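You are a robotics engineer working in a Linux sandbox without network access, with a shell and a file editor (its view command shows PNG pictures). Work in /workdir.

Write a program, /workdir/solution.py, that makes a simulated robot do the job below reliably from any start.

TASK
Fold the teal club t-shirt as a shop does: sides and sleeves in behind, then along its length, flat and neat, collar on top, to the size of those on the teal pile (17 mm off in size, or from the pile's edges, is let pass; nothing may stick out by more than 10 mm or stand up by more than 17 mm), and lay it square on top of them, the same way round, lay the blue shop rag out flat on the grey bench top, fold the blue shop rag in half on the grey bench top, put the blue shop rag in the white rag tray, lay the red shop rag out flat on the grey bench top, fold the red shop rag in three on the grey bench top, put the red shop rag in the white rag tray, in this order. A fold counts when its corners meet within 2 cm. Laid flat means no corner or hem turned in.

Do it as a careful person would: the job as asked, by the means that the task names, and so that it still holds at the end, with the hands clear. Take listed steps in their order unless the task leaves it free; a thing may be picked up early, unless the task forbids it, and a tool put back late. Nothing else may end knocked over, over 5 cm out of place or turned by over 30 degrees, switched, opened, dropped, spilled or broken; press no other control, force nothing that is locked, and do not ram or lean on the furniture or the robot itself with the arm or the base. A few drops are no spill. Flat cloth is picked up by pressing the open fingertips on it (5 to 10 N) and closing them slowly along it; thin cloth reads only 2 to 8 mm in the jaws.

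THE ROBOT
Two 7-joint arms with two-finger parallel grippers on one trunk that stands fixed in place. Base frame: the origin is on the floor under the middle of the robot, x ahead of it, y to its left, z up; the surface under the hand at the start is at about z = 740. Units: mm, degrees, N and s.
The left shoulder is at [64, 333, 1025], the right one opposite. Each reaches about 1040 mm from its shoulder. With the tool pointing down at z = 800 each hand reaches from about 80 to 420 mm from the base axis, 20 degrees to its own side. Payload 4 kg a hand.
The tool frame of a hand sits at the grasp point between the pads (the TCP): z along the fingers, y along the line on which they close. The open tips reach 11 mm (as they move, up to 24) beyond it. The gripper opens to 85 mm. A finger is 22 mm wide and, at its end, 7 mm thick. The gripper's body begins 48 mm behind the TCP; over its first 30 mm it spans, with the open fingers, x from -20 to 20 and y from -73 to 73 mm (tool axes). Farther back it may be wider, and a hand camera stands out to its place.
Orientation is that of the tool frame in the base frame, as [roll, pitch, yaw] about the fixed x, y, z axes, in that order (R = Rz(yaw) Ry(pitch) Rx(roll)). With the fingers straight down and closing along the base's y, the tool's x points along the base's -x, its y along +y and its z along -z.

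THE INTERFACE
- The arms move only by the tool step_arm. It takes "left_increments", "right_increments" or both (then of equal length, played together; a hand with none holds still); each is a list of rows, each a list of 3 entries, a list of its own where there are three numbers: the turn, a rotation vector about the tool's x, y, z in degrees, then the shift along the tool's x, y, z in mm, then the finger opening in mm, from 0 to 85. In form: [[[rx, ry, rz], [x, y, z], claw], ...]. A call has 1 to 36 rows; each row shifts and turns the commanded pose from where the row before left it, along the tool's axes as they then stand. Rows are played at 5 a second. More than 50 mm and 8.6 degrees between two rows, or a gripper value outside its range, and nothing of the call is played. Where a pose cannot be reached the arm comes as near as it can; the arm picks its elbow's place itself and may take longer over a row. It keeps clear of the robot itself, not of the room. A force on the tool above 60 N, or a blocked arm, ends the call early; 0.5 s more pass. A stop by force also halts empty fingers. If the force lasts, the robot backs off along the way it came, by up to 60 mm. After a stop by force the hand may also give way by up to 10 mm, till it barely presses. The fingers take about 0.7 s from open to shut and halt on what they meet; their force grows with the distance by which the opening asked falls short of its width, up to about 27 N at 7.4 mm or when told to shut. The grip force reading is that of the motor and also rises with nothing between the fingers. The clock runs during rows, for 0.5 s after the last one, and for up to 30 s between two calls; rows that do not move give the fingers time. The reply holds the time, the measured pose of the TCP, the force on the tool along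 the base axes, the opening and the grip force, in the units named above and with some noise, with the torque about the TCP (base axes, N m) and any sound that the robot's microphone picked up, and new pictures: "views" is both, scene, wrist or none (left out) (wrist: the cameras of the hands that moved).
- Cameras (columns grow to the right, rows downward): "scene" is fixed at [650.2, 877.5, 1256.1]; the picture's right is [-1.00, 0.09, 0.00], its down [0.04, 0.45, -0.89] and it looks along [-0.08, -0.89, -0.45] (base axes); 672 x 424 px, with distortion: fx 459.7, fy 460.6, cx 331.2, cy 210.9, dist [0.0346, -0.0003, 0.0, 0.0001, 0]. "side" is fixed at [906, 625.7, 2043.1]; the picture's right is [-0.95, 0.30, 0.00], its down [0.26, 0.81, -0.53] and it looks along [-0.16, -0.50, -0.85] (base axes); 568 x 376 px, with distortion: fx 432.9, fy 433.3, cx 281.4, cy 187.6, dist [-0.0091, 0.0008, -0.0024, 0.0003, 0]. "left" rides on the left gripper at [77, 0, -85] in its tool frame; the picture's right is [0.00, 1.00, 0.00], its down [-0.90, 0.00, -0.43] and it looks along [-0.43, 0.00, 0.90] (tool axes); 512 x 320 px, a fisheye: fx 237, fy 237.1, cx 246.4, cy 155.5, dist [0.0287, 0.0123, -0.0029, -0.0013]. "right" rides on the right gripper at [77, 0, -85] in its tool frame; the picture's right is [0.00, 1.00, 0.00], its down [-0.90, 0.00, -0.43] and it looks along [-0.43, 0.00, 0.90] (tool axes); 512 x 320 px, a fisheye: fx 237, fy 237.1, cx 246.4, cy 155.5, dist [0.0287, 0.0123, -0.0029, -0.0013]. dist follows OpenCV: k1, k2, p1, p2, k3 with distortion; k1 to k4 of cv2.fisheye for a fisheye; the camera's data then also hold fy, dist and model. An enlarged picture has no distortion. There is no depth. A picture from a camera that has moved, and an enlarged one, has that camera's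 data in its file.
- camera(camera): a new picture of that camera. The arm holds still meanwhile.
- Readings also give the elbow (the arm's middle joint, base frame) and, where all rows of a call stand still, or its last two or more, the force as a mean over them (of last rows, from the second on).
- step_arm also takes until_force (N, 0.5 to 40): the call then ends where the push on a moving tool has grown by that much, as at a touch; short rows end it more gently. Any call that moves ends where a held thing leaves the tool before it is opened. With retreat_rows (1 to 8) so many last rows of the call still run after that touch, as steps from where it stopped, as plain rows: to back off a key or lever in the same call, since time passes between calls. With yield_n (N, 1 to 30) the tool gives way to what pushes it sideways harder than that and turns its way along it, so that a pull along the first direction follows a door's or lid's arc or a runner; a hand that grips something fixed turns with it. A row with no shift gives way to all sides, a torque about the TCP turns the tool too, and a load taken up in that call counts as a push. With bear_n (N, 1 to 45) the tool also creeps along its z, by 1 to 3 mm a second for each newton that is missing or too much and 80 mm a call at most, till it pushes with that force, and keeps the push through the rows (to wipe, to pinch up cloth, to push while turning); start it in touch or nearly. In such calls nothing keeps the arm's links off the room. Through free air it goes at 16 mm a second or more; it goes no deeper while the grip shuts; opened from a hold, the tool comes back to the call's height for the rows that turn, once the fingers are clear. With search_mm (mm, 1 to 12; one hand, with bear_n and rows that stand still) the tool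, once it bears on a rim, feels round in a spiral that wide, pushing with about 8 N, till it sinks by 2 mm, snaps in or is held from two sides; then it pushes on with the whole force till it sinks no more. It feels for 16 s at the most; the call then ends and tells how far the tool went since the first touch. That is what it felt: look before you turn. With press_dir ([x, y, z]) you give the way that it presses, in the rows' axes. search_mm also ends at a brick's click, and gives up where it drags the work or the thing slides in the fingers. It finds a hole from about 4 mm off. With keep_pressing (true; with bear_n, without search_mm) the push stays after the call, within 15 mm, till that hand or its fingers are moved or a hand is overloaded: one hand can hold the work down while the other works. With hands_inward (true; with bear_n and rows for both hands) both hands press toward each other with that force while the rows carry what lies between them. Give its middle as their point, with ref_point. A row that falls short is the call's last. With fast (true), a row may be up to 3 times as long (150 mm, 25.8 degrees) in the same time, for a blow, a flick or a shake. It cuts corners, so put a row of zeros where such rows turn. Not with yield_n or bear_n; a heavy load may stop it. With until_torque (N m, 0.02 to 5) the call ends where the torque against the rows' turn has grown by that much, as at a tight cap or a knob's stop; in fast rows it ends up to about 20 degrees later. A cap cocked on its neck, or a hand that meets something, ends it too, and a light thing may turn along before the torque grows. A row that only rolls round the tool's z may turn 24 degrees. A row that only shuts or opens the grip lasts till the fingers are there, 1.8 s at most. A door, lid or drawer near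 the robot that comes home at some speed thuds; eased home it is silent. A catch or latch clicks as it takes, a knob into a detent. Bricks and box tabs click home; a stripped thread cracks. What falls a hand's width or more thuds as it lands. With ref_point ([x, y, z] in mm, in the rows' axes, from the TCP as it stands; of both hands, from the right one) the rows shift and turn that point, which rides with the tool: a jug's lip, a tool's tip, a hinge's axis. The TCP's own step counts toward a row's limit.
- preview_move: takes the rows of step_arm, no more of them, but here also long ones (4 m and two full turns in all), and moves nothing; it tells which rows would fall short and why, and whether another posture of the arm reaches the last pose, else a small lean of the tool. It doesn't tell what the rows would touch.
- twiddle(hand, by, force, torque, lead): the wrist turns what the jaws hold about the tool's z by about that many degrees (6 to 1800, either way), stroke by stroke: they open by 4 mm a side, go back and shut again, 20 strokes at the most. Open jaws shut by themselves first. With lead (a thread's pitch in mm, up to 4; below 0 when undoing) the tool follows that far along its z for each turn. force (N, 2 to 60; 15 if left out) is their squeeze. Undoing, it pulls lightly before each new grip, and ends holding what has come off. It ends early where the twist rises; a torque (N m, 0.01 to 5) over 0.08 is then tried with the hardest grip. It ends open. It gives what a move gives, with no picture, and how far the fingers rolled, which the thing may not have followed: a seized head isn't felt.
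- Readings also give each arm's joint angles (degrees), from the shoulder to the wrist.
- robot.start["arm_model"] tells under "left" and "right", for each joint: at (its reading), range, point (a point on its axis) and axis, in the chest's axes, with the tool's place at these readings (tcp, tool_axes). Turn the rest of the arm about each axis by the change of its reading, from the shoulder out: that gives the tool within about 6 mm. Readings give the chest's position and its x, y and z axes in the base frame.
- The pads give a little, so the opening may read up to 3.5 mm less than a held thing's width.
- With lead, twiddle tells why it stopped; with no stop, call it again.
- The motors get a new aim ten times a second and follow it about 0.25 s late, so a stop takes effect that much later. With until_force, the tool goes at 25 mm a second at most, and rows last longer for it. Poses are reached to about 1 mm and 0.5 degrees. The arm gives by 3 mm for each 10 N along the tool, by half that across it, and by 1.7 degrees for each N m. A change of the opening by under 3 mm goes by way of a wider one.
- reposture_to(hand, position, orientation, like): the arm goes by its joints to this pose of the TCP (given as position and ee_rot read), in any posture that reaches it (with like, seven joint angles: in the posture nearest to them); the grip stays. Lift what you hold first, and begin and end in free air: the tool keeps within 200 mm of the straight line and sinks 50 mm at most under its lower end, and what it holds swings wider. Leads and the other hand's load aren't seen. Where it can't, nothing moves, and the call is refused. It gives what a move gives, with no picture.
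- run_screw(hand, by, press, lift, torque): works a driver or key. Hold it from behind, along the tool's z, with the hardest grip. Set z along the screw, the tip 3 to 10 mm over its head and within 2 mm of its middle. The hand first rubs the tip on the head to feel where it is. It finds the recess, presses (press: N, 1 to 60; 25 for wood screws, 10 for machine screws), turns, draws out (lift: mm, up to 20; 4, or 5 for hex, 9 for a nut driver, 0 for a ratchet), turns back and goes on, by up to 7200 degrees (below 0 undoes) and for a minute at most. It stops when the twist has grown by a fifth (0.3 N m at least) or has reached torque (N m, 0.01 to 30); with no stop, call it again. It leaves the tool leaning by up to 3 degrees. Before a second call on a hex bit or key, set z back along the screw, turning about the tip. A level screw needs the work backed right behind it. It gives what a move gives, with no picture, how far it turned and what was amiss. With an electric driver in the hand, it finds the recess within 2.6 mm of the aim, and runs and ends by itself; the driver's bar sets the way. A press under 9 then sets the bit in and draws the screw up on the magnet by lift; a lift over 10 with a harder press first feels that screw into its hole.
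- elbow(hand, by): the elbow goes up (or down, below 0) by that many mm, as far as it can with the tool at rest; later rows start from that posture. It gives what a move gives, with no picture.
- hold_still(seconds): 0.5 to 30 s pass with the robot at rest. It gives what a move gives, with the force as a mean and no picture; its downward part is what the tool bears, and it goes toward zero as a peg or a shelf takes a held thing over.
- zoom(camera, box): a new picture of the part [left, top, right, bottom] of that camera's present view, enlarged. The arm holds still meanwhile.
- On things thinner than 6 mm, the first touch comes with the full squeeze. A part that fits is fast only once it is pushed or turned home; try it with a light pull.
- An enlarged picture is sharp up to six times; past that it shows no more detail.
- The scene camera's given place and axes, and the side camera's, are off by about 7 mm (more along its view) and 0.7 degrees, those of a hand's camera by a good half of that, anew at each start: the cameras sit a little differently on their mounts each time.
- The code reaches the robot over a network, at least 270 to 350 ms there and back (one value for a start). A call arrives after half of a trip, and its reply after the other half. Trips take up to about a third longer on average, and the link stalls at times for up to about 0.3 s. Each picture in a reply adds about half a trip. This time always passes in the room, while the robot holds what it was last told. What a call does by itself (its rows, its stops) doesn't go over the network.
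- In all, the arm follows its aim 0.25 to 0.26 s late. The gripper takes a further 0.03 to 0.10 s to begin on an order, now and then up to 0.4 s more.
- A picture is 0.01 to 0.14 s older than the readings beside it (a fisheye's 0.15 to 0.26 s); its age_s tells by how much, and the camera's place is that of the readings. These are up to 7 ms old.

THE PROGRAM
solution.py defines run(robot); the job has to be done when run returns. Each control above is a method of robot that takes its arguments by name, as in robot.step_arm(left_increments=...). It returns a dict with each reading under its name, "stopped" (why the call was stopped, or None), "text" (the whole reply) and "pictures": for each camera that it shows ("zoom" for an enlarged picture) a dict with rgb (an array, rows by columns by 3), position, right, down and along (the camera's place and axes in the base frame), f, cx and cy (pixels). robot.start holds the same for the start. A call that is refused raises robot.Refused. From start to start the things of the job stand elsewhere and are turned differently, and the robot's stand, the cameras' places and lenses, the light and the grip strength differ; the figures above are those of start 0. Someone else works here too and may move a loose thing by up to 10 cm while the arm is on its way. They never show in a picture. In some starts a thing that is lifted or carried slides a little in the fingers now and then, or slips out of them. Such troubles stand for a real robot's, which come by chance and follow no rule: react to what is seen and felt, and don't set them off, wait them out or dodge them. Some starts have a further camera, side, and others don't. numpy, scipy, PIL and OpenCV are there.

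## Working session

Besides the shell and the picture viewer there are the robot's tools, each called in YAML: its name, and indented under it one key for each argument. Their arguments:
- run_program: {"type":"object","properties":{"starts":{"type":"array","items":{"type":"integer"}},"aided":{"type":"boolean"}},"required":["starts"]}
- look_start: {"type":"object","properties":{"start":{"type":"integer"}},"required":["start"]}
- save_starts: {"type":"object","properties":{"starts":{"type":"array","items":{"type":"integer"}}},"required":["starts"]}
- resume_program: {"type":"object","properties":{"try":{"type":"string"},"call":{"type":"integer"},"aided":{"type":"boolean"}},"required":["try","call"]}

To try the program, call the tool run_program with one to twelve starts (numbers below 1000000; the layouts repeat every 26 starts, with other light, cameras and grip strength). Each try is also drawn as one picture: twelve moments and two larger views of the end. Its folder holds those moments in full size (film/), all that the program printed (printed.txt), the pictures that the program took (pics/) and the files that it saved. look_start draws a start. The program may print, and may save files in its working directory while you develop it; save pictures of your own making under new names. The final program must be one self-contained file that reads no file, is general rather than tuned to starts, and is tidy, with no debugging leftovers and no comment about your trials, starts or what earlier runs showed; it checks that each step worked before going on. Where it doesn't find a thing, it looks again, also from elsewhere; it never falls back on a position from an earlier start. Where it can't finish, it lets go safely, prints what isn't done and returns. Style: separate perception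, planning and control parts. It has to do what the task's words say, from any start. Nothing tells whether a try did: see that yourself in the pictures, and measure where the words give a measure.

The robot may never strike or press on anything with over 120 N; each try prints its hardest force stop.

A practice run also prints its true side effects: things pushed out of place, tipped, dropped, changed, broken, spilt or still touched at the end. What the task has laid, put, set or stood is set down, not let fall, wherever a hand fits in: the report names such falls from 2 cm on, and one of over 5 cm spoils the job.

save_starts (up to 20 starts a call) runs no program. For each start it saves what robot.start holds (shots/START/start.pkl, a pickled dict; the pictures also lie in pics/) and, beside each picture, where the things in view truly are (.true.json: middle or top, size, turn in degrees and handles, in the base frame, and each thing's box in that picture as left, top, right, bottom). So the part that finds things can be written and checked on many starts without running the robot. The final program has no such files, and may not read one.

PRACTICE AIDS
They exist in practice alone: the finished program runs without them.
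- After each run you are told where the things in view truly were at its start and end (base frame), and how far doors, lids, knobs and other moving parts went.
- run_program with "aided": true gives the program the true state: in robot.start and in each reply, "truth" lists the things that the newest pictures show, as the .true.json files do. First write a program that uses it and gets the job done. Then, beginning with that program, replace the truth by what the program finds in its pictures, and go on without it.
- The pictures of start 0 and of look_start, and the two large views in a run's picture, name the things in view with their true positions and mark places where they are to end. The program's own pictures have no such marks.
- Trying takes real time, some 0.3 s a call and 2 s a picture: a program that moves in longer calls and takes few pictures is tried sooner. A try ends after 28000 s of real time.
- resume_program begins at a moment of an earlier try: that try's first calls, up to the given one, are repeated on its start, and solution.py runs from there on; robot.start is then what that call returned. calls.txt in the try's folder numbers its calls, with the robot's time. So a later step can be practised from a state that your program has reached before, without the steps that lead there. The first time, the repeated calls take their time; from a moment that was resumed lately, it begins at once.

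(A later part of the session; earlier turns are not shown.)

View /workdir/out/c.png

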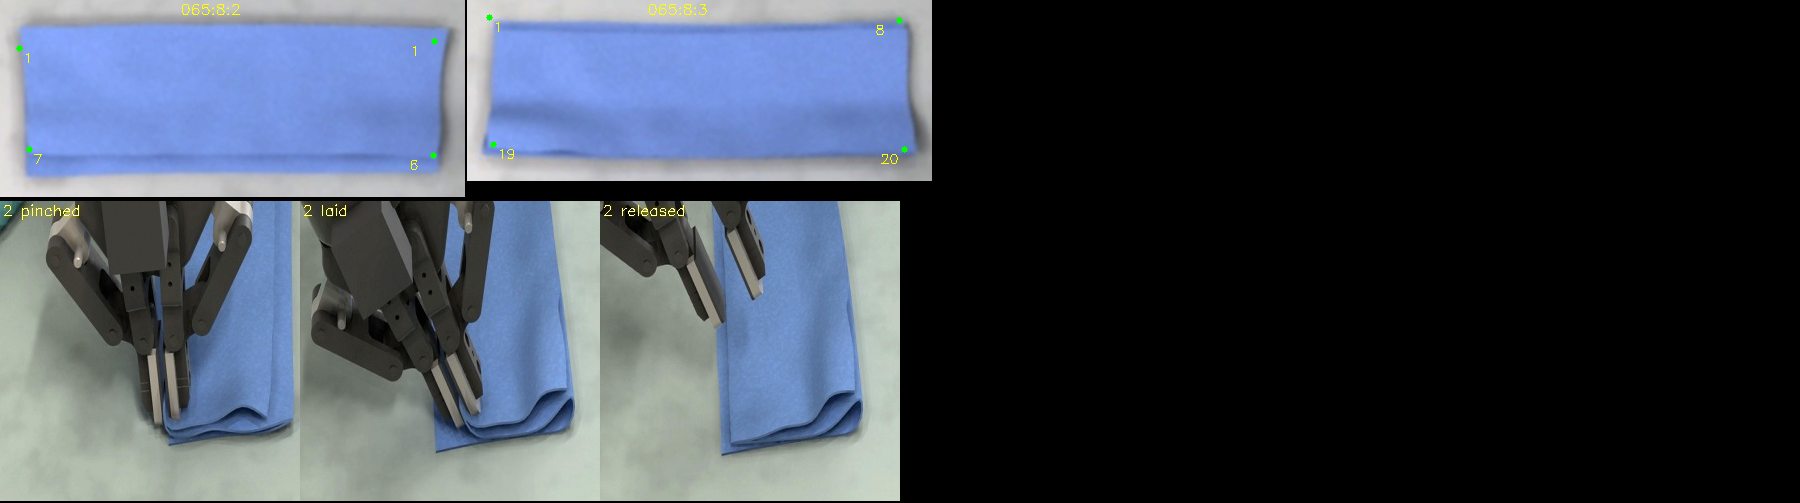

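```bash
cd /workdir; wc -l src/*.py; cat src/l_rags.py src/z_dev.py
```

```text
    69 src/a_head.py
   214 src/b_kin.py
   174 src/d_cam.py
     2 src/dev_starts.py
   168 src/e_see.py
   203 src/f_fit.py
   355 src/g_plan.py
   375 src/h_ctl.py
   129 src/i_eyes.py
   217 src/j_moves.py
   268 src/k_job.py
   223 src/l_rags.py
   104 src/z_dev.py
  2501 total


def showing_hems(shape):
    """The pairs of square corners that are the two ends of one hem; the clearest first."""
    found = []
    for a, b in itertools.combinations(shape.corners(), 2):
        line, span = unit(b.tip - a.tip), length(b.tip - a.tip)
        out = left_of(line) * np.sign(left_of(line) @ a.outward)
        askew = max(abs(wrap(heading(a.outward) - heading(out - line))), abs(wrap(heading(b.outward) - heading(out + line))))
        if RAG_SIDE - 40 < span < RAG_SIDE + 16 and askew < 24 and max(a.flaw, b.flaw) < 24:
            found.append((a.flaw + b.flaw + 0.5 * askew + 0.4 * abs(span - RAG_SIDE) + 0.1 * abs(wrap(heading(out), 180)), a, b, out))
    return [entry[1:] for entry in sorted(found, key=lambda entry: entry[0])]


def corner_grip(shape, corner, out):
    """A grip near a square corner, on the side that faces out."""
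    toward = min(corner.ways, key=lambda way: abs(way @ out))
    return Grip.across(shape.edge(corner.tip + V['sc'] * toward, out, 15), out, V['hw'], V['hd'], play=20)


def hem_grip(shape, corner, side, distance):
    """A grip on one of a corner's sides."""
    way = corner.ways[side]
    out = left_of(way) * np.sign(left_of(way) @ corner.outward)
    return Grip.across(shape.edge(corner.tip + distance * way, out, 20), out, V['hw'], V['hd'], play=30)


def spread_corners(shape):
    """The flaw, place and direction of each corner of a rag that shows at about its full size, else nothing."""
    box = shape.box((1, 0))
    if shape.area < 0.92 * RAG_SIDE ** 2 or np.abs(box.size - RAG_SIDE).max() > 20:
        return []
    ways = [unit(place - box.centre) for place in box.outline()]
    tips = [shape.tip(place, way, 40) for place, way in zip(box.outline(), ways)]
    flaws = [25 * max(shape.bluntness(tip) - 1.15, 0) - shape.inside(place) for tip, place in zip(tips, box.outline())]
    hook('flaws', box.size, np.array(flaws))
    return list(zip(flaws, tips, ways))


def lies_flat(shape, corners, leeway):
    """Whether the rag shows at its full size, with four sharp corners."""
    return (shape.area > V['farea'] - 200 * leeway and shape.box((1, 0)).size.min() > RAG_SIDE - 8 - leeway / 2
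            and max(flaw for flaw, _, _ in corners) < 13.5 + leeway)


def box_hems(shape, corners):
    """For each hem of a rag that lies spread out: the worse flaw of its corners, two grips and the way out."""
    box = shape.box((1, 0))
    for out in (box.axis, -box.axis, left_of(box.axis), -left_of(box.axis)):
        places = [box.centre + RAG_SIDE / 2 * out + side * (RAG_SIDE / 2 - V['sc'] - 2) * left_of(out) for side in (1, -1)]
        yield (max(flaw for flaw, _, way in corners if way @ out > 0),
               [Grip.across(shape.edge(place, out, 20), out, V['hw'], V['hd'], play=20) for place in places], out)


class RagWork(Work):
    """Lays a rag flat, folds it and puts it in the tray, where it lies on the rag under, if there is one."""

    HOME = np.array([530.0, 20.0])
    HANG, BEARINGS = 370.0, (90, 270, 75, 105, 255, 285, 60, 120, 240, 300)
    SPREAD = RAG - (RAG_SIDE / 2 - 20, 0)

    def __init__(self, worker, cloth, layers, until, under=None):
        super().__init__(worker, cloth, until)
        self.layers, self.under = layers, under
        self.size = np.array([RAG_SIDE / layers, RAG_SIDE])
        self.floor, self.goal = TRAY_FLOOR + 5 * bool(under), None

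    def flatten(self):
        smoothed = tries = 0
        while not self.late(self.GRACE):
            shape = self.look()
            hook('corners', shape)
            corners = spread_corners(shape)
            curled = [corner for corner in corners if smoothed < 2 and corner[0] > (V['iron'], 13.5)[smoothed]]
            if curled:
                smoothed += 1
                for _, tip, way in curled:
                    self.attempt(self.worker.smooth, tip, way)
            elif corners and lies_flat(shape, corners, 3 * max(tries - 1, 0) + 15 * self.late()):
                hook('flat', True)
                return (shape,)
            else:
                smoothed, tries = 0, tries + bool(corners)
                self.attempt(self.open, shape)
        raise Trouble(f"the {self.name} does not come to lie flat")

    def hem_lays(self, shape):
        """The ways to lay the rag out by a whole hem. If that has not made it flat, it is turned over."""
        kinds, corners = self.kinds, spread_corners(shape)
        over = kinds[-1:] == ["hem"] and bool(corners or kinds[-2:] == ["hem"] * 2 and shape.area > 60000)
        hems = [([corner_grip(shape, corner, out) for corner in (a, b)], out) for a, b, out in showing_hems(shape)[:2]]
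        if corners:
            sign = -1 if kinds[-1:] == ["over"] else 1
            hems = [hem[1:] for hem in sorted(box_hems(shape, corners), key=lambda hem: sign * hem[0] - 4 * abs(hem[2][0]))]
        for grips, out in hems:
            yield "over" if over else "hem", dict(grips=grips, footprint=self.SPREAD, lead=-out if over else out, unroll=not over)

    def lays(self, shape):
        """The ways to lay the rag out with two hands, as kinds and arguments of lay_out; the best first."""
        kinds = self.kinds
        if not (kinds[-1:] == ["hem"] and shape.area < 45000 or kinds[-3:] == ["hem"] * 3 and shape.area < 60000):
            yield from self.hem_lays(shape)
        sides = [(corner, side) for corner in shape.corners() if corner.flaw < 14 for side in (0, 1)]
        sides.sort(key=lambda entry: 3 * entry[0].flaw - entry[0].runs[entry[1]])
        for corner, side in sides[:3]:
            run = corner.runs[side]
            if (run > 160 and shape.area > (66000 if kinds[-2:] == ["part"] * 2 else 45000)
                    or run > 215 and shape.area > 33000 and "part" not in kinds[-2:]):
                far = hem_grip(shape, corner, side, min(run - 16, 250))
                yield "part", dict(grips=[corner_grip(shape, corner, far.outward), far], footprint=self.SPREAD, lead=far.outward, unroll=True)
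        for corner, side in sides[:4] if "slant" not in kinds[-3:] else []:
            tip = farthest_tips(shape, corner.tip, 1)[0]
            if corner.runs[side] > 80 and length(tip - corner.tip) > 300:
                yield "slant", dict(grips=[hem_grip(shape, corner, side, min(corner.runs[side] - 20, V['offd'])), tip_grip(shape, tip)],
                                    footprint=np.array([(15.0, 170), (15, -170), (-90, -200), (-230, 0), (-90, 200)]))
        ends = two_ends(shape)
        if kinds[-1:] == ["draw"] and len(kinds) > 1 and "ends" not in kinds[-4:] and length(ends[0] - ends[1]) > 300:
            yield "ends", dict(grips=[tip_grip(shape, tip) for tip in ends], most=400,
                               footprint=np.array([(15.0, 190), (15, -190), (-200, 0)]))

    def draw_grips(self, shape):
        """Grips for drawing the rag out: its corners and tips, and now and then a side, so as not to go round in circles."""
        kinds = self.kinds
        if kinds[-1:] == ["draw"]:
            tips = farthest_tips(shape, self.held)
        else:
            tips = [corner.tip for corner in shape.corners() if corner.flaw < 10 and min(corner.runs) < 180] + farthest_tips(shape, shape.centre)
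        if kinds[-1:] in (["ends"], ["slant"]) or kinds[-1:] == ["draw"] and kinds.count("draw") % 3 == 0:
            tips.insert(0, third_tip(shape, *two_ends(shape)))
        return [tip_grip(shape, tip) for tip in tips]

    def unfold(self, shape, box):
        """Lays the folded rag out again by its top layer, whose free edge the box's axis points to."""
        spots = [box.at(box.size[0] / 2 - 32, across) for across in (105, -105)]
        if shape.inside(np.array(spots)).min() > 15:
            grips = [Grip(spot, box.axis, 40, 30, play=25, floor=self.room.floor_at(spot)) for spot in spots]
            with contextlib.suppress(NoWay):
                hook('kind', 'unfold')
                self.expected = self.worker.lay_out(self.cloth, shape, grips, self.SPREAD, self.HOME, unroll=True)
                return
        self.taking_up(shape, shape.middle)()

    def ways_to_fold(self, shape):
        """Moves that pinch up a ridge across the flat rag and lay it over; only those after which it can go in the tray."""
        space = self.room.space(self.cloth)
        for hint in V['hints']:
            box = shape.box(hint)
            along = box.size[0] / 2 - V['top'][self.layers - 2] * box.size[0] / RAG_SIDE
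            spots = [shape.edge(box.at(along, 0) + side * box.size[1] / 2, side, 25) - V['rin'] * side
                     for side in (left_of(box.axis), -left_of(box.axis))]
            grips = [Grip(spot, box.axis, V['rw'], V['rw'] / 2, play=10, retry=False) for spot in spots]
            if self.layers == 2:
                stops = halving_stops(grips, -box.axis, RAG_SIDE / 2 - grips[0].spare)
            else:
                run = box.size[0] / 2 + along - V['zb'] - grips[0].spare
                stops = fold_stops(grips, [spot - run * box.axis for spot in spots], BENCH + V['zf'], V['flean'])
            folded = Box(stops[-1].places.mean(0) + (self.size[0] / 2 + 10) * box.axis, box.axis, self.size)
            if space(folded.outline(30)).min() > 0 and self.worker.cost(self.ways_to_tray(as_planned, folded, self.room.tray)) < math.inf:
                yield Move(grips, stops, -box.axis, V['rwipe'], result=folded, rise=V['rrise'])

    def is_neat(self, shape, box, leeway):
        """Whether the outline is that of the folded rag, with its layers square on each other."""
        wider, longer = box.size - self.size
        return (-6 - leeway < wider < 4 * self.layers + leeway and -5 - 2 * leeway < longer < 9 + leeway / 2
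                and box.overhang(shape.rim).max() < 8 + leeway and shape.inside(box.outline()).min() > -11 - leeway)

    def fold(self, shape):
        """Folds the flat rag; gives its shape and its box, whose axis points to the free edge of the top layer."""
        return self.look_at_fold(self.worker.move(f"fold the {self.name}", self.ways_to_fold(shape)))

    def look_at_fold(self, expected):
        shape = self.eyes.look(self.cloth, expected.outline(20), z=BENCH + 5)
        box = shape.box(expected.axis)
        hook('box', box, box.overhang(shape.rim), shape.inside(box.outline()))
        self.require(self.is_neat(shape, box, 0), f"the {self.name} is not folded neatly", lambda: self.unfold(shape, box))
        return shape, box

    def ways_to_tray(self, edge, box, tray):
        """Moves that take the rag by its top fold and lay it in the tray."""
        floor = self.floor if tray is self.room.tray else BENCH
        out, carry = -box.axis, V['carry'][self.layers - 2]
        for across, aside in ((122, 0), (114, 0), (114, 12)):
            grips = [Grip.across(edge(box.at(-box.size[0] / 2, side * across), out, 25), out, V['cw'][self.layers - 2], V['cd'], play=10,
                                 dip=V['dip'][self.layers - 2], slide=1, press=V['cpress'], retry=False) for side in (1, -1)]
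            for way in sorted((left_of(tray.axis), -left_of(tray.axis)), key=lambda way: -way @ out):
                goal = Box(tray.centre + aside * tray.axis * np.sign(tray.axis[1]), -way, box.size)
                stops = carrying_stops(grips, carry[0], goal.centre + carry[1] * way, way, wrap(heading(way) - heading(out)), floor, carry[2])
                yield Move(grips, stops, way, V['rwipe'], result=goal, rise=V['rrise'], slack=V['cslack'])

    def put_away(self, shape, box):
        for _ in range(3):
            try:
                return self.check_in_tray(self.worker.move(f"put the {self.name} in the tray", self.ways_to_tray(shape.edge, box, self.eyes.tray())))
            except Miss:
                self.worker.fingers.put_down()
                shape, box = self.look_at_fold(box)
        raise Untidy(f"the {self.name} cannot be picked up", lambda: self.unfold(shape, box))

    def check_in_tray(self, goal):
        self.goal, tray = goal, self.eyes.tray()
        shape = self.eyes.look(self.cloth, goal.outline(), z=self.floor + 5)
        box = shape.box(goal.axis)
        hook('box', box, box.overhang(shape.rim), shape.inside(box.outline()), tray.overhang(shape.rim))
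        self.require(self.is_neat(shape, box, 4) and tray.overhang(shape.rim).max() < 0,
                     f"the {self.name} does not lie neatly in the tray", lambda: self.take_out(shape, box))

    def take_out(self, shape, box):
        """Takes the rag out of the tray again, and sees to the one under it."""
        if not self.under:
            return self.unfold(shape, box)
        self.taking_up(shape, shape.middle)()
        self.look()
        if self.under.goal:
            self.under.until = self.until - self.GRACE
            self.under.see_to()

    def see_to(self):
        """Folds the rag anew if it no longer lies neatly in the tray."""
        try:
            self.check_in_tray(self.goal)
        except Trouble as trouble:
            self.recover(trouble)
            self.flaws = self.do()


import pickle,traceback,os
np.set_printoptions(precision=1,suppress=True,linewidth=170)
V=dict(n=6,press=7,flean=30,tlean=25,tlow=4,wipe=20,taut=1.5,slack=14,drag1=140,drag2=70,drag3=8,U=165,snap=False,film=False,
 arc=((0.15, 0.42, 0), (0.5, 0.8, 0), (0.78, 0.66, 0.5), (0.94, 0.33, 1), (1.0, 0.0, 1)),moves=14,hints=((1,0),(-1,0),(0,1),(0,-1)),rin=13,rw=42,rlean=30,rdrag=35,rlow=8,zb=-10,zf=4,zslide=0,cslack=1,cin=0,cdiag=0,stack=0,cdrag=0,coff=0,cw=36,cd=24,cs=85,back=8,cforth=2,cunroll=True,
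 farea=71000,blunt=1.5,rfloor=5,uback=10,uforth=12,kpress=5,sc=14,hw=44,hd=34,offd=120,var='',dip=3,cslide=1,how='near',iron=10,easy=8,rwipe=20,rrise=1,clean=0,copen=30,crise=1,ipress=4,idip=0,plow=6,
 cuff=136,hemd=415,bulge=3,taper=3,sfloor=2,sw=36,sd=28,swipe=20,sslide=0,sleast=1.85,sopen=20,srise=1,slean=30,hemw=66,L=230,hbulge=6,hfloor=8,mw=40,md=32,mwipe=20,mslide=0,W=185,W2=185,first=12,pw=44,pd=34,ps=62,pslide=0,pdip=0,pback=8,pfloor=6,pwipe=30,
 sflat=0.95,lw=37,ld=29,ew=40,dw=38,clear=False,pat1=False)
V.update(sfloor=8,swipe=22,srise=4,W=180,W2=189,taper=6,L=223,pback=-3,pover=(19,18),bearings=((-15,0,15),(-45,-30),(30,45),(-90,-75,-60),(60,75,90),range(135,226,15)),nlies=3,
 rwipe=16,rrise=4,zf=6,zb=-14,how='ends',cin=25,cw=44,cd=34,dip=(2.0,3.0),cpress=12,rpress=8,dhigh=62,croll=34,cslack=8,lslack=2,cflip=0,cunroll=False,top=(136,85),cdrag=14,cforth=22,copen=20,crise=1,cs=105)
HALF=(((37,70),(93,137)),56,((-182,179,0),(-152,167,0),(-137,137,0),(-84,108,0),(-30,35,30),(0,8,30)))
def THIRD(back=87,lean=25): return (((31,46),(62,87),(20,188)),34,((31,220,0),(31,182,0),(13,166,0),(-back,110,0),(12-back,80,0),(-40,62,0),(-11,35,lean),(0,8,lean)))
V.update(cw=(48,39),cd=19,zb=-13,cpress=8,dip=(1.5,3),cslack=3,carry=(HALF,THIRD()))
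NAMES=dict(teal='teal club t-shirt',blue='blue shop rag',red='red shop rag')
LOG=open('log.txt','w');D=dict(n=0,k=0)
def log(*a): print(*a,file=LOG,flush=True)
class Spy:
    def __init__(s,r): s.r=r;s.start=r.start;s.Refused=r.Refused;s.n=0;s.t=0;s.truth={}
    def __getattr__(s,name):
        def f(**k):
            t=time.time();rep=getattr(s.r,name)(**k);s.n+=1;s.t=rep.get('t') or s.t
            for th in rep.get('truth') or []: s.truth[th['name']+('_top' if 'top' in th else '')]=th
            hs=[h for h in HANDS if h+'_increments' in k or k.get('hand')==h]
            odd=[l[:150] for l in rep['text'].split('\n') if ':' not in l[:24] and 'allow a turn' not in l and name not in('camera','zoom')]
            log('  #%d'%s.n,name,len(k.get(hs[0]+'_increments',[])) if hs else k.get('camera'),{a:b for a,b in k.items() if a in('bear_n','until_force','fast')} or '','t',rep.get('t') or '',*['%s %s F%s w%s q%s'%(h[0],np.round(rep[h+'_position']).astype(int),np.array(rep[h+'_force']),rep[h+'_width'],np.round(rep[h+'_joint angles'][:3]).astype(int)) for h in hs if h+'_position' in rep],*odd)
            return rep
        return f
def shown(s):
    c=s.colours;g=c[...,0]-(c[...,1]+c[...,2])/3+4.9
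    return np.ascontiguousarray((np.clip(np.exp(np.stack([g+c[...,2],g,g+c[...,1]],-1))-3,0,255)*(s.merit>0)[...,None]).astype(np.uint8))
DG=Grid((200,-450),(900,650),1.25)
def poly(P,col=(0,255,255),closed=True): cv2.polylines(D['im'],[(DG.index(np.array(P))[:,::-1]*8).astype(np.int32)],closed,col,1,cv2.LINE_AA,3)
def text(t,row=0): cv2.putText(D['im'],t,(8,60+26*row),0,0.8,(255,255,255),2)
def save(): cv2.imwrite('o%02d.jpg'%D['n'],D['im'],[cv2.IMWRITE_JPEG_QUALITY,92])
def SCENE(J):
    if 'scene' not in D: D['scene']=J.body.robot.camera(camera='scene')['pictures']['scene']
    return D['scene']
def survey(J,key=None):
    f='/workdir/out/survey_%s.pkl'%key
    if key and os.path.exists(f):
        d=pickle.load(open(f,'rb'));E=J.eyes;E.mounts,E.colours=d['m'],d['c'];E.sample=E.view('left',d['p']);R=J.room;R.left,R.right=d['lr'];R.pile,R.tray=Box(*d['pile']),Box(*d['tray']);return
    J.eyes.survey();R=J.room
    if key: pickle.dump(dict(m=J.eyes.mounts,c=J.eyes.colours,p=J.body.picture('left'),lr=(R.left,R.right),pile=(R.pile.centre,R.pile.axis,R.pile.size),tray=(R.tray.centre,R.tray.axis,R.tray.size)),open(f,'wb'))
def hook(kind,*a):
    J=D['J'];R=D['R']
    if kind=='look':
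        cloth,shape,views=a;D['n']+=1;D['im']=shown(Sight(DG,shape.sight.z,views));t=R.truth.get(NAMES[cloth])
        log('LOOK',D['n'],cloth,'t',R.t,'area %.0f'%shape.area,'views',len(views),*([t['own_corners'],t.get('neck'),'open',t['lies_open'],'top',t['top_z']] if t else []))
        if cloth=='teal' and shape.sight.z>780: log('PILE',[v for k,v in R.truth.items() if 'folded' in k])
        if t: text('top %d open %.2f'%(t['top_z']-740,t['lies_open']),1)
        for b in (J.room.pile,J.room.tray): poly(b.outline(),(200,200,200))
        s=shape.sight;pickle.dump(dict(cloth=cloth,corner=s.grid.corner,z=s.z,colours=cv2.imencode('.jpg',shown(s),[cv2.IMWRITE_JPEG_QUALITY,96])[1],mask=np.packbits(shape.mask),shape=s.grid.shape,truth=t),open('s%02d.pkl'%D['n'],'wb'))
        save()
    elif kind=='fit':
        shape,lie,flat,creased=a;log('FIT flat %.3f creased %.3f'%(flat.score,creased.score),shape.printed)
        text('%.2f %.2f'%(flat.score,creased.score))
        if lie.score>0.8:
            P=lie.spread(lie.pattern);poly(P)
            if lie.creased: poly(lie.mirror(P),(255,0,255))
        save()
    elif kind=='corners':
        for c in a[0].corners():
            poly([c.tip+c.ways[0]*c.runs[0],c.tip,c.tip+c.ways[1]*c.runs[1]],closed=False)
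        log('CORNERS',*['%s %.0f %s'%(c.tip.round(),c.flaw,np.round(c.runs)) for c in a[0].corners()]);save()
    elif kind=='box':
        log('BOX',a[0].centre,'%.1f'%heading(a[0].axis),a[0].size,*a[1:]);poly(a[0].outline());text('%d x %d'%tuple(a[0].size));save()
    elif kind=='plan':
        name,grips,holds,stops=a
        log('PLAN',name,'#%d'%R.n,*['%s %s %s -> %s %s'%(h.hand[0],h.grip.edge.round(),h.pinch[3:].round(),stops[-1].places[h.index].round(),h.pose(stops[-1])[3:].round()) for h in holds]);text(name,2)
        P=np.array([(*h.grip.edge,740) for h in holds]+[(*stops[-1].places[h.index],740) for h in holds]);D['focus']=np.vstack([P+(50,0,0),P-(50,0,0),P+(0,0,140)])
        for h in holds:
            t=h.pinch[:3]+tool_axes(h.pinch)@fingertips(h.grip.opening);c=direction(h.pinch[3]+90);col=(0,255,0) if h.hand=='left' else (0,120,255)
            for sg in(1,-1): poly(Box(t[:2]+sg*c*(h.grip.opening/2+3.5),c,(7,22)).outline(),col)
            poly([s.places[h.index] for s in stops[-3:]],col,False)
        save()
    elif callable(V.get(kind)): V[kind](*a)
    elif kind=='strip': pass
    elif kind in('hover','pinched','laid','released','film'):
        if kind in('pinched','laid'): D.setdefault('w',[]).append([J.body.width(h.hand) for h in a[0]]);log(kind.upper(),*D['w'][-1])
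        if V['film'] and kind!='hover':
            P=D['focus'];c=SCENE(J);q=(P-c['position'])@np.array([c['right'],c['down'],c['along']]).T;px=q[:,:2]/q[:,2:]*c['f']+(c['cx'],c['cy'])
            lo,hi=np.clip(px.min(0),0,(600,380)),np.clip(px.max(0),30,(671,423));im=J.body.robot.zoom(camera='scene',box=[int(v) for v in(*lo,*hi)])['pictures']['zoom']['rgb'][...,::-1]
            im=cv2.resize(im,(480,int(480*im.shape[0]/im.shape[1])),interpolation=cv2.INTER_AREA);cv2.putText(im,'%d %s'%(D['n'],kind),(2,30),0,0.5,(0,255,255));D['f']=D.get('f',0)+1;cv2.imwrite('f%02d.jpg'%D['f'],im)
        if V['snap'] and kind!='hover':
            P=J.body.tip('left') if kind!='released' else D['P'];D['P']=P;c=SCENE(J);q=(P+(0,0,8)-c['position'])@np.array([c['right'],c['down'],c['along']]).T;m=q[:2]/q[2]*c['f']+(c['cx'],c['cy'])
            im=J.body.robot.zoom(camera='scene',box=[int(v) for v in(*(m-30),*(m+30))])['pictures']['zoom']['rgb'][...,::-1];im=np.clip(cv2.resize(im,(300,300),interpolation=cv2.INTER_AREA)*1.2,0,255).astype(np.uint8)
            D['k']+=1;cv2.putText(im,'%d %s'%(D['n'],kind),(2,14),0,0.5,(0,255,255));cv2.imwrite('w%02d.jpg'%D['k'],im)
    else: log(kind.upper(),*a)
def closeup(place,label,half=45,z=BENCH+3):
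    J=D['J'];hand='left' if place[1]>0 else 'right';arm=J.body.arms[hand];yaw=J.body.pose(hand)[3]
    pose=arm.posed((*place,z+75),yaw);pose[:2]-=(tool_axes(pose)@(45,0,0))[:2]
    if length(J.body.pose(hand)[:3]-pose[:3])<130: J.body.go({hand:[pose]},openings={hand:85})
    else: J.body.travel({hand:pose},{hand:85})
    g=Grid.around([place],half,half/150);v=J.eyes.closer(hand,J.eyes.sample.from_pose(J.body.pose(hand)),Box(place,(1,0),(2*half,2*half)).outline(),z)
    im=np.clip(v.top(g,z)[0][...,::-1]*1.3,0,255).astype(np.uint8).copy();cv2.putText(im,label,(2,30),0,0.5,(0,255,255));D['k']+=1;cv2.imwrite('w%02d.jpg'%D['k'],im)
def run(robot):
    D['start']=STARTS.get(tuple(int(v) for v in robot.start['pictures'].get('scene',{'position':[0,0]})['position'][:2]))
    D['R']=Spy(robot);log('KEYS',list(robot.start),os.getcwd(),time.time())
    if 'arm_model' not in robot.start or 'left_position' not in robot.start:
        r=robot.hold_still(seconds=0.5);D['R'].start={'chest position':[0.1,-0.1,1024.8],**robot.start,**r,'arm_model':MODEL};D['t0']=r['t']
    D['J']=Worker(D['R'])
    try: main(D['J'],D['start'])
    except Exception: log(traceback.format_exc());print(traceback.format_exc()[-200:])
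```

```bash
cd /workdir; cat src/g_plan.py
```

```text
# ======================================================================================
# Planning
# ======================================================================================

class Room:
    """What the arms and the cloths have to keep clear of."""

    NEAR, FAR, STAND_TOP = 200.0, 990.0, 900.0

    def __init__(self):
        self.right, self.left = -490.0, 500.0
        self.pile = self.tray = None
        self.cloths = {}

    def arm_gap(self, balls):
        """How far rows of balls keep from the walls, the robot's stand, the bench and what stands on it."""
        x, y, z = np.moveaxis(balls, -1, 0)
        under = z - BALL_RADII * (np.arange(len(BALL_RADII)) < len(BALL_RADII) - 1)
        gaps = [y - BALL_RADII - self.right - 12, self.FAR - x - BALL_RADII, under[..., :-1] - BENCH - 4,
                np.maximum(x - self.NEAR + 15, z - self.STAND_TOP) - BALL_RADII]
        if self.pile:
            gaps.append(np.maximum(self.pile.distance(balls[..., :2]) - BALL_RADII - 12, under - PILE_TOP - 3))
        if self.tray:
            off_rim = np.abs((np.abs(self.tray.local(balls[..., :2])) - self.tray.size / 2 + 2).max(-1))
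            gaps.append(np.maximum(off_rim - BALL_RADII, under - TRAY_RIM - 6))
        return min(gap.min() for gap in gaps)

    def finger_gap(self, spots, floor):
        """How far fingertips at these places keep from the tray's rim and from the sides of the pile."""
        off_rim = np.abs((np.abs(self.tray.local(spots)) - self.tray.size / 2 + 2).max(-1)).min() - 2
        return math.inf if floor >= PILE_TOP else min(off_rim, self.pile.distance(spots).min() - 6)

    def floor_at(self, place):
        """The height of what lies under a place."""
        if self.pile.distance(place) == 0:
            return PILE_TOP
        return TRAY_FLOOR if self.tray.distance(place) == 0 else BENCH

    def space(self, cloth):
        """A function that tells how far places lie from the bench's edges and from the other things."""
        grid = Grid((100, -760), (1100, 860), 8.0)
        places = grid.places()
        x, y = np.moveaxis(places, -1, 0)
        free = (x > self.NEAR) & (x < self.FAR) & (y > self.right) & (y < self.left)
        for box in (self.pile, self.tray):
            free &= box.distance(places) > 0
        for other, shape in self.cloths.items():
            if other != cloth:
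                free &= shape.inside(places) < 0
        field = grid.cell * (ndimage.distance_transform_edt(free) - ndimage.distance_transform_edt(~free))
        return lambda spots: grid.read(field, spots)

    def placings(self, cloth, footprint, bearings, bother):
        """Places, bearings and costs for a footprint (points along and across the bearing); the best first.

        bother(places, bearing) adds what else speaks against them.
        """
        space = self.space(cloth)
        places = Grid((220, -500), (900, 700), 20.0).places().reshape(-1, 2)
        found = []
        for bearing in bearings:
            crowding = np.maximum(28 - space(places[:, None] + rotated(footprint, bearing)), 0)
            costs = 4 * crowding.max(1) + 8 * crowding.mean(1) + bother(places, bearing)
            found += [(costs[i], bearing, places[i]) for i in np.argsort(costs)[:40]]
        given = []
        for cost, bearing, place in sorted(found, key=lambda entry: entry[0]):
            if not any(abs(wrap(bearing - b)) < 20 and length(place - p) < 50 for b, p in given):
                given.append((bearing, place))
                yield place, bearing, cost


class Grip:
    """Where and how to pinch cloth.

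    The fingers come down round spot and close along outward, or up to play degrees off it. The hand
    slides meanwhile, so that the inner finger may stay put, and dip lowers the outer one. spare is the
    cloth beyond the pinch, and least is what the jaws should read.
    """

    def __init__(self, spot, outward, opening, spare, play=30, slide=0.0, floor=BENCH, dip=0.0, least=1.85, fuss=18, press=7.0, retry=True):
        self.fuss, self.press, self.retry = fuss, press, retry
        self.spot, self.outward, self.least = np.asarray(spot, float), unit(outward), least
        self.opening, self.spare, self.play, self.floor, self.dip = opening, spare, play, floor, dip
        self.slide = -slide * opening / 2 * self.outward
        self.held = self.spot + self.slide
        self.edge = self.held + self.outward * spare

    @classmethod
    def across(cls, edge, outward, opening, depth, **options):
        """Rolls an edge up against the outer finger; the inner one comes down so deep within the cloth."""
        grip = cls(edge - unit(outward) * (depth - opening / 2), outward, opening, depth - 4, **options)
        grip.edge = np.asarray(edge, float)
        return grip


class Stop:
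    """A moment of a move: where the fingertips are, by how much the cloth has turned, and how far it is turned over."""

    def __init__(self, places, heights, turn=0.0, pace=45.0, lean=(0.0, 0.0), over=0.0):
        self.places = np.reshape(places, (-1, 2))
        self.heights = np.broadcast_to(heights, len(self.places))
        self.turn, self.pace, self.lean, self.over = turn, pace, np.asarray(lean), over


class Move:
    """Grips, the stops that they go through, and how they let go.

    At the end the held edges face along ways, and the fingers go on that way by stroke. An edge that
    was turned over is stroked flat; any other is unrolled. result is where the cloth should then lie.
    """

    def __init__(self, grips, stops, ways, stroke, unroll=False, result=None, opening=20.0, rise=1.0, slack=0.0):
        self.slack = slack
        self.grips, self.stops, self.stroke, self.unroll, self.result = grips, stops, stroke, unroll, result
        self.ways = np.broadcast_to(ways, (len(grips), 2))
        self.back = (max(grip.spare for grip in grips) + V['uback']) * unroll
        self.opening, self.rise = self.back + 4 if unroll else opening, rise

    def spanning(self, span):
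        """The stops for hands that took the cloth so far apart; on the way they leave it slack."""
        stops = [copy.copy(stop) for stop in self.stops]
        for stop in stops:
            apart = unit(stop.places[0] - stop.places[1]) * (span - (V['lslack'] if stop is stops[-1] else self.slack))
            stop.places = stop.places.mean(0) + np.outer((0.5, -0.5), apart)
        return stops

    def finger_gap(self, room):
        """How far the fingers keep from the tray and the pile as they let go."""
        first, last = (-self.back, self.stroke + self.opening) if self.unroll else (
            -self.opening / 2, self.stroke + self.opening / 2)
        end = self.stops[-1]
        return min(room.finger_gap(finger_track(place, way, first, last), end.heights[0])
                   for place, way in zip(end.places, self.ways))


def finger_track(place, way, first, last):
    """Points of the patch that fingers cover, from first to last along a way."""
    along, across = np.meshgrid(np.linspace(first - 7, last + 7, 15), (-11, 0, 11))
    return place + along[..., None] * way + across[..., None] * left_of(way)


class Stance:
    """A hand over a grip, turned to a yaw and tilted about the line on which it closes."""

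    HOVER = 9.0

    def __init__(self, hand, arm, room, grip, yaw, tilt):
        self.hand, self.arm, self.room, self.grip, self.known = hand, arm, room, grip, {}
        self.askew = wrap(yaw + 90 - heading(grip.outward), 180)
        height = grip.floor + self.HOVER + 11 * abs(math.sin(math.radians(tilt)))
        self.pose = tool_at((*grip.spot, height), yaw, tilt * direction(yaw) - grip.dip * grip.outward, fingertips(grip.opening))

    def posture(self, swivel):
        """The arm's joints and balls, or None if it cannot stand so."""
        if swivel not in self.known:
            joints = self.arm.natural(self.pose, swivel)
            balls = None if joints is None else self.arm.balls(joints)
            self.known[swivel] = (joints, balls) if joints is not None and self.room.arm_gap(balls) > 0 else None
        return self.known[swivel]


class Hold:
    """One hand's way of taking a grip and carrying it through stops; its lean turns with the cloth."""

    def __init__(self, stance, index, stops, lean):
        self.stance, self.index, self.stops, self.lean = stance, index, stops, lean
        self.hand, self.arm, self.grip, self.pinch = stance.hand, stance.arm, stance.grip, stance.pose
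        self.traced, self.posture, self.cost = {}, None, 0.0

    def pose(self, stop):
        place, yaw = stop.places[self.index], self.pinch[3] + stop.turn - 2 * stop.over * self.stance.askew
        lean = rotated(self.lean, stop.turn) + stop.lean
        pose = self.arm.posed((*place, stop.heights[self.index]), yaw, lean, fingertips())
        return shifted(pose, up=np.abs(tool_axes(pose)[2, :2]) @ (11, 8))

    def way(self):
        return [shifted(self.pinch, self.grip.held - self.grip.spot, 12)] + [self.pose(stop) for stop in self.stops]

    def hand_balls(self):
        return np.array([pose[:3] + HAND_BALLS @ tool_axes(pose).T for pose in self.way])

    def balls(self, counts, swivel):
        """The arm's balls along the move, or None if it can't be made."""
        if swivel not in self.traced:
            keys = [self.pinch] + self.way
            poses = [a + (b - a) * k / n for a, b, n in zip(keys, keys[1:], counts) for k in range(1, n + 1)]
            traced = self.arm.trace(self.stance.posture(swivel)[0], poses)
            self.traced[swivel] = traced[1] if traced and self.stance.room.arm_gap(traced[1]) > 0 else None
        return self.traced[swivel]


def hold_choices(hand, arm, room, grips, index, stops):
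    """The ways in which a hand may take one of the grips, each with a cost and the elbow's swivel."""
    grip, choices = grips[index], []
    inward = unit(grips[1 - index].held - grip.held) if len(grips) == 2 else np.array([0, -SIDE[hand]])
    for off in (0, grip.play, -grip.play):
        closing = rotated(grip.outward, off)
        if room.finger_gap(finger_track(grip.spot, closing, -grip.opening / 2, grip.opening / 2), grip.floor) < 7:
            continue
        for yaw, tilt in itertools.product(arm.yaws(grip.spot, heading(closing) - 90), (0, 15, -15, 30, -30, 45, -45)):
            stance = Stance(hand, arm, room, grip, yaw, tilt)
            twist = max(abs(yaw + stop.turn - arm.mid_yaw(stop.places[index])) for stop in stops)
            if twist < 185 and 250 < arm.upright(stance.pose)[4] < arm.upper + arm.fore - 14:
                for lean in (0, 16, 32, 48):
                    hold = Hold(stance, index, stops, lean * inward)
                    cost = grip.fuss * bool(off) + 0.5 * abs(tilt) + 0.5 * lean + 0.25 * max(twist - 90, 0)
                    choices += [(cost + 0.6 * abs(swivel), hold, swivel) for swivel in (0, 45, -45)]
    return sorted(choices, key=lambda choice: choice[0])[:250]


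def plan_holds(arms, resting, room, grips, stops, effort=160):
    """The holds with which the hands can take these grips through these stops, or None.

    resting holds the balls of each arm when it is out of the way.
    """
    tips = [np.array([(*grip.edge, grip.floor) for grip in grips])] * 2
    tips += [np.column_stack([stop.places, stop.heights]) for stop in stops]
    turns = np.abs(np.diff([0, 0] + [stop.turn for stop in stops]))
    counts = [1 + int(max(np.linalg.norm(b - a, axis=1).max() / 70, turn / 20))
              for a, b, turn in zip(tips, tips[1:], turns)]
    teams = []
    for hands in itertools.permutations(HANDS, len(grips)):
        stretch = sum(max(max(length(t[i] - arms[h].shoulder) for t in tips) - 650, 0) for i, h in enumerate(hands))
        crossed = max(max(SIDE[hands[0]] * (t[-1, 1] - t[0, 1]) for t in tips), 0)
        if stretch < 680 and crossed < 130:
            choices = [hold_choices(h, arms[h], room, grips, i, stops) for i, h in enumerate(hands)]
            teams += [(0.1 * stretch + 0.2 * crossed + sum(c[0] for c in team), team) for team in itertools.product(*choices)]

    @functools.cache
    def can_stand(*stances):
        postures = [stance.posture(swivel) for stance, swivel in stances]
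        return all(postures) and (len(postures) == 1 or arms_apart(postures[0][1], postures[1][1]) > 0)

    @functools.cache
    def hands_clear(*holds):
        return len(holds) == 1 or arms_apart(holds[0].hand_balls, holds[1].hand_balls) > 0

    for cost, team in sorted(teams, key=lambda entry: entry[0]):
        holds, balls = [hold for _, hold, _ in team], []
        if (any(hold.traced.get(swivel, True) is None for _, hold, swivel in team)
                or not can_stand(*((hold.stance, swivel) for _, hold, swivel in team)) or not hands_clear(*holds)):
            continue
        for _, hold, swivel in team:
            effort -= 0.01 if swivel in hold.traced else 1
            balls.append(hold.balls(counts, swivel))
            if balls[-1] is None:
                break
        else:
            if arms_apart(balls[0], balls[1] if len(team) == 2 else resting[OTHER[holds[0].hand]]) > 0:
                for _, hold, swivel in team:
                    hold.posture, hold.cost = hold.stance.posture(swivel)[0], cost
                return holds
        if effort < 0:
            break
    return None


def hang_stops(grips, centre, hang, above, turn):
    """Stops that lift held cloth till it hangs free and bring the grips above these places."""
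    spots = np.array([grip.held for grip in grips])
    middle, goal = spots.mean(0), above.mean(0)
    start = middle + np.clip(0.6 * (centre - middle), -120, 120)
    start += (np.clip(start, (380, -250), (640, 330)) - start) * 0.6
    stops = [Stop(spots, grips[0].floor + 45), Stop(spots - middle + start, BENCH + hang + 40)]
    steps = 1 + int(abs(turn) / 40)
    for k in range(1, steps + 1):
        share = k / steps
        apart = rotated(spots - middle, share * turn) * (1 - share) + rotated(above - goal, (share - 1) * turn) * share
        stops.append(Stop(start + (goal - start) * share + apart, BENCH + hang + 40 - 20 * share, share * turn))
    return stops


def lay_stops(ends, bearing, run, turn):
    """Stops that draw hanging cloth out on the bench, toward a bearing, till the grips are at the ends."""
    last = min(70.0, 0.3 * run)
    return [Stop(ends - last * direction(bearing), BENCH + 0.45 * last, turn), Stop(ends, BENCH + 3, turn, pace=25)]


def fold_stops(grips, goals, floor, lean):
    """Stops that turn the held flap over, so that the edge at each grip comes to lie at its goal."""
    held = np.array([grip.edge - grip.outward * grip.spare for grip in grips])
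    inward = unit(np.mean(goals, axis=0) - held.mean(0))
    runs = np.array([goal - inward * grip.spare for grip, goal in zip(grips, goals)]) - held
    flaps = np.linalg.norm(runs, axis=1) / 2
    return [Stop(held + along * runs, floor + 3 + up * flaps, pace=25, lean=-share * lean * inward, over=share)
            for along, up, share in V['arc']]


def halving_stops(grips, way, hang):
    """Stops that lift a ridge till both halves of the cloth hang from it, and draw them down, one on the other."""
    held, lean, drag = np.array([grip.held for grip in grips]), -V['rlean'] * way, V['rdrag']
    touch = held + (25 - drag) * way
    return [Stop(held, BENCH + 0.6 * hang, pace=25), Stop(held, BENCH + hang + 20, pace=25),
            Stop(touch - 45 * way, BENCH + hang + 50, pace=25), Stop(touch, BENCH + hang + 20, pace=15),
            Stop(touch + 0.45 * hang * way, BENCH + 0.92 * hang, pace=15),
            Stop(touch + (0.8 * hang + 0.65 * drag) * way, BENCH + 0.3 * hang, pace=15, lean=lean),
            Stop(touch + (hang + drag) * way, BENCH + V['rlow'], pace=15, lean=lean)]


def carrying_stops(grips, lifts, end, way, turn, floor, path):
    """Stops that lift a folded rag by its fold, carry it hanging and lay it down along a way, till the grips are round end.

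    lifts are distances back from the grips and heights; path holds distances ahead of end, heights and leans.
    """
    held = np.array([grip.held for grip in grips])
    middle = held.mean(0)
    start, above = middle - lifts[-1][0] * grips[0].outward, end + path[0][0] * way
    stops = [Stop(held - back * grips[0].outward, BENCH + height, pace=25) for back, height in lifts]
    stops += [Stop(start + (above - start) * share + rotated(held - middle, share * turn), floor + path[0][1], share * turn, pace=25)
              for share in np.linspace(0, 1, 2 + int(abs(turn) / 30))]
    return stops + [Stop(end + ahead * way + rotated(held - middle, turn), floor + height, turn, pace=14, lean=-lean * way)
                    for ahead, height, lean in path[1:]]


def transfer_stops(grips, packet, goal, floor, drag, flip=False, lean=0.0):
    """Stops that lift a folded cloth by the edge that its box's axis points to, and lay it into the box goal.

    That edge ends up where the axis of goal points to; with flip, the other face comes up.
    """
    turn = wrap(heading(goal.axis) - heading(packet.axis) + 180 * flip)
    held = np.array([grip.edge - grip.outward * grip.spare for grip in grips])
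    middle = held.mean(0)
    ahead = packet.local(middle)[0]
    hang = ahead + packet.size[0] / 2
    high = max(floor, PILE_TOP) + hang + 40
    start, end = middle - 0.8 * hang * packet.axis, goal.at(ahead + goal.size[0] / 2 - packet.size[0] / 2, 0)
    above = end - goal.axis * (hang + drag)
    stops = [Stop(held - back * hang * packet.axis, grips[0].floor + 10 + up * hang, pace=25)
             for back, up in ((0.15, 0.3), (0.5, 0.72), (0.8, 1.05))]
    for share in np.linspace(0, 1, 2 + int(abs(turn) / 30)):
        stops.append(Stop(start + (above - start) * share + rotated(held - middle, share * turn), high, share * turn, pace=25))
    apart = rotated(held - middle, turn)
    lean = -lean * goal.axis
    stops.append(Stop(above + apart, floor + hang + 14, turn, pace=8, lean=lean))
    stops += [Stop(end + apart - goal.axis * (back * hang + share * drag), floor + V['tlow'] + up * hang, turn, pace=15, lean=lean)
              for back, share, up in ((0.85, 1, 0.9), (0.55, 0.6, 0.66), (0.2, 0.2, 0.3), (0, 0, 0))]
    return stops


def camera_poses(arms, sample, outline):
    """Hands and poses from which a hand's camera sees most of an outline; the best first."""
    middle = (outline.min(0) + outline.max(0)) / 2
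    found = []
    for hand, height, ahead, turn in itertools.product(HANDS, (400, 490, 580), (-70, -20, 30, 80), (0, 90)):
        yaw = 180 - turn * SIDE[hand]
        place = np.clip(middle + ahead * direction(yaw + 180), (330, -380), (760, 640))
        pose = arms[hand].posed((*place, BENCH + height), yaw, -10 * direction(yaw), CAMERA_ON_TOOL)
        seen = sample.from_pose(pose).sees(outline, BENCH).mean()
        found.append((600 * (1 - seen) + 0.12 * height + 0.15 * length(place - middle) + 0.25 * turn
                      + 0.5 * length(pose[4:]) + 0.1 * max(-SIDE[hand] * place[1], -60), hand, pose))
    return [(hand, pose) for _, hand, pose in sorted(found, key=lambda entry: entry[0])]
```

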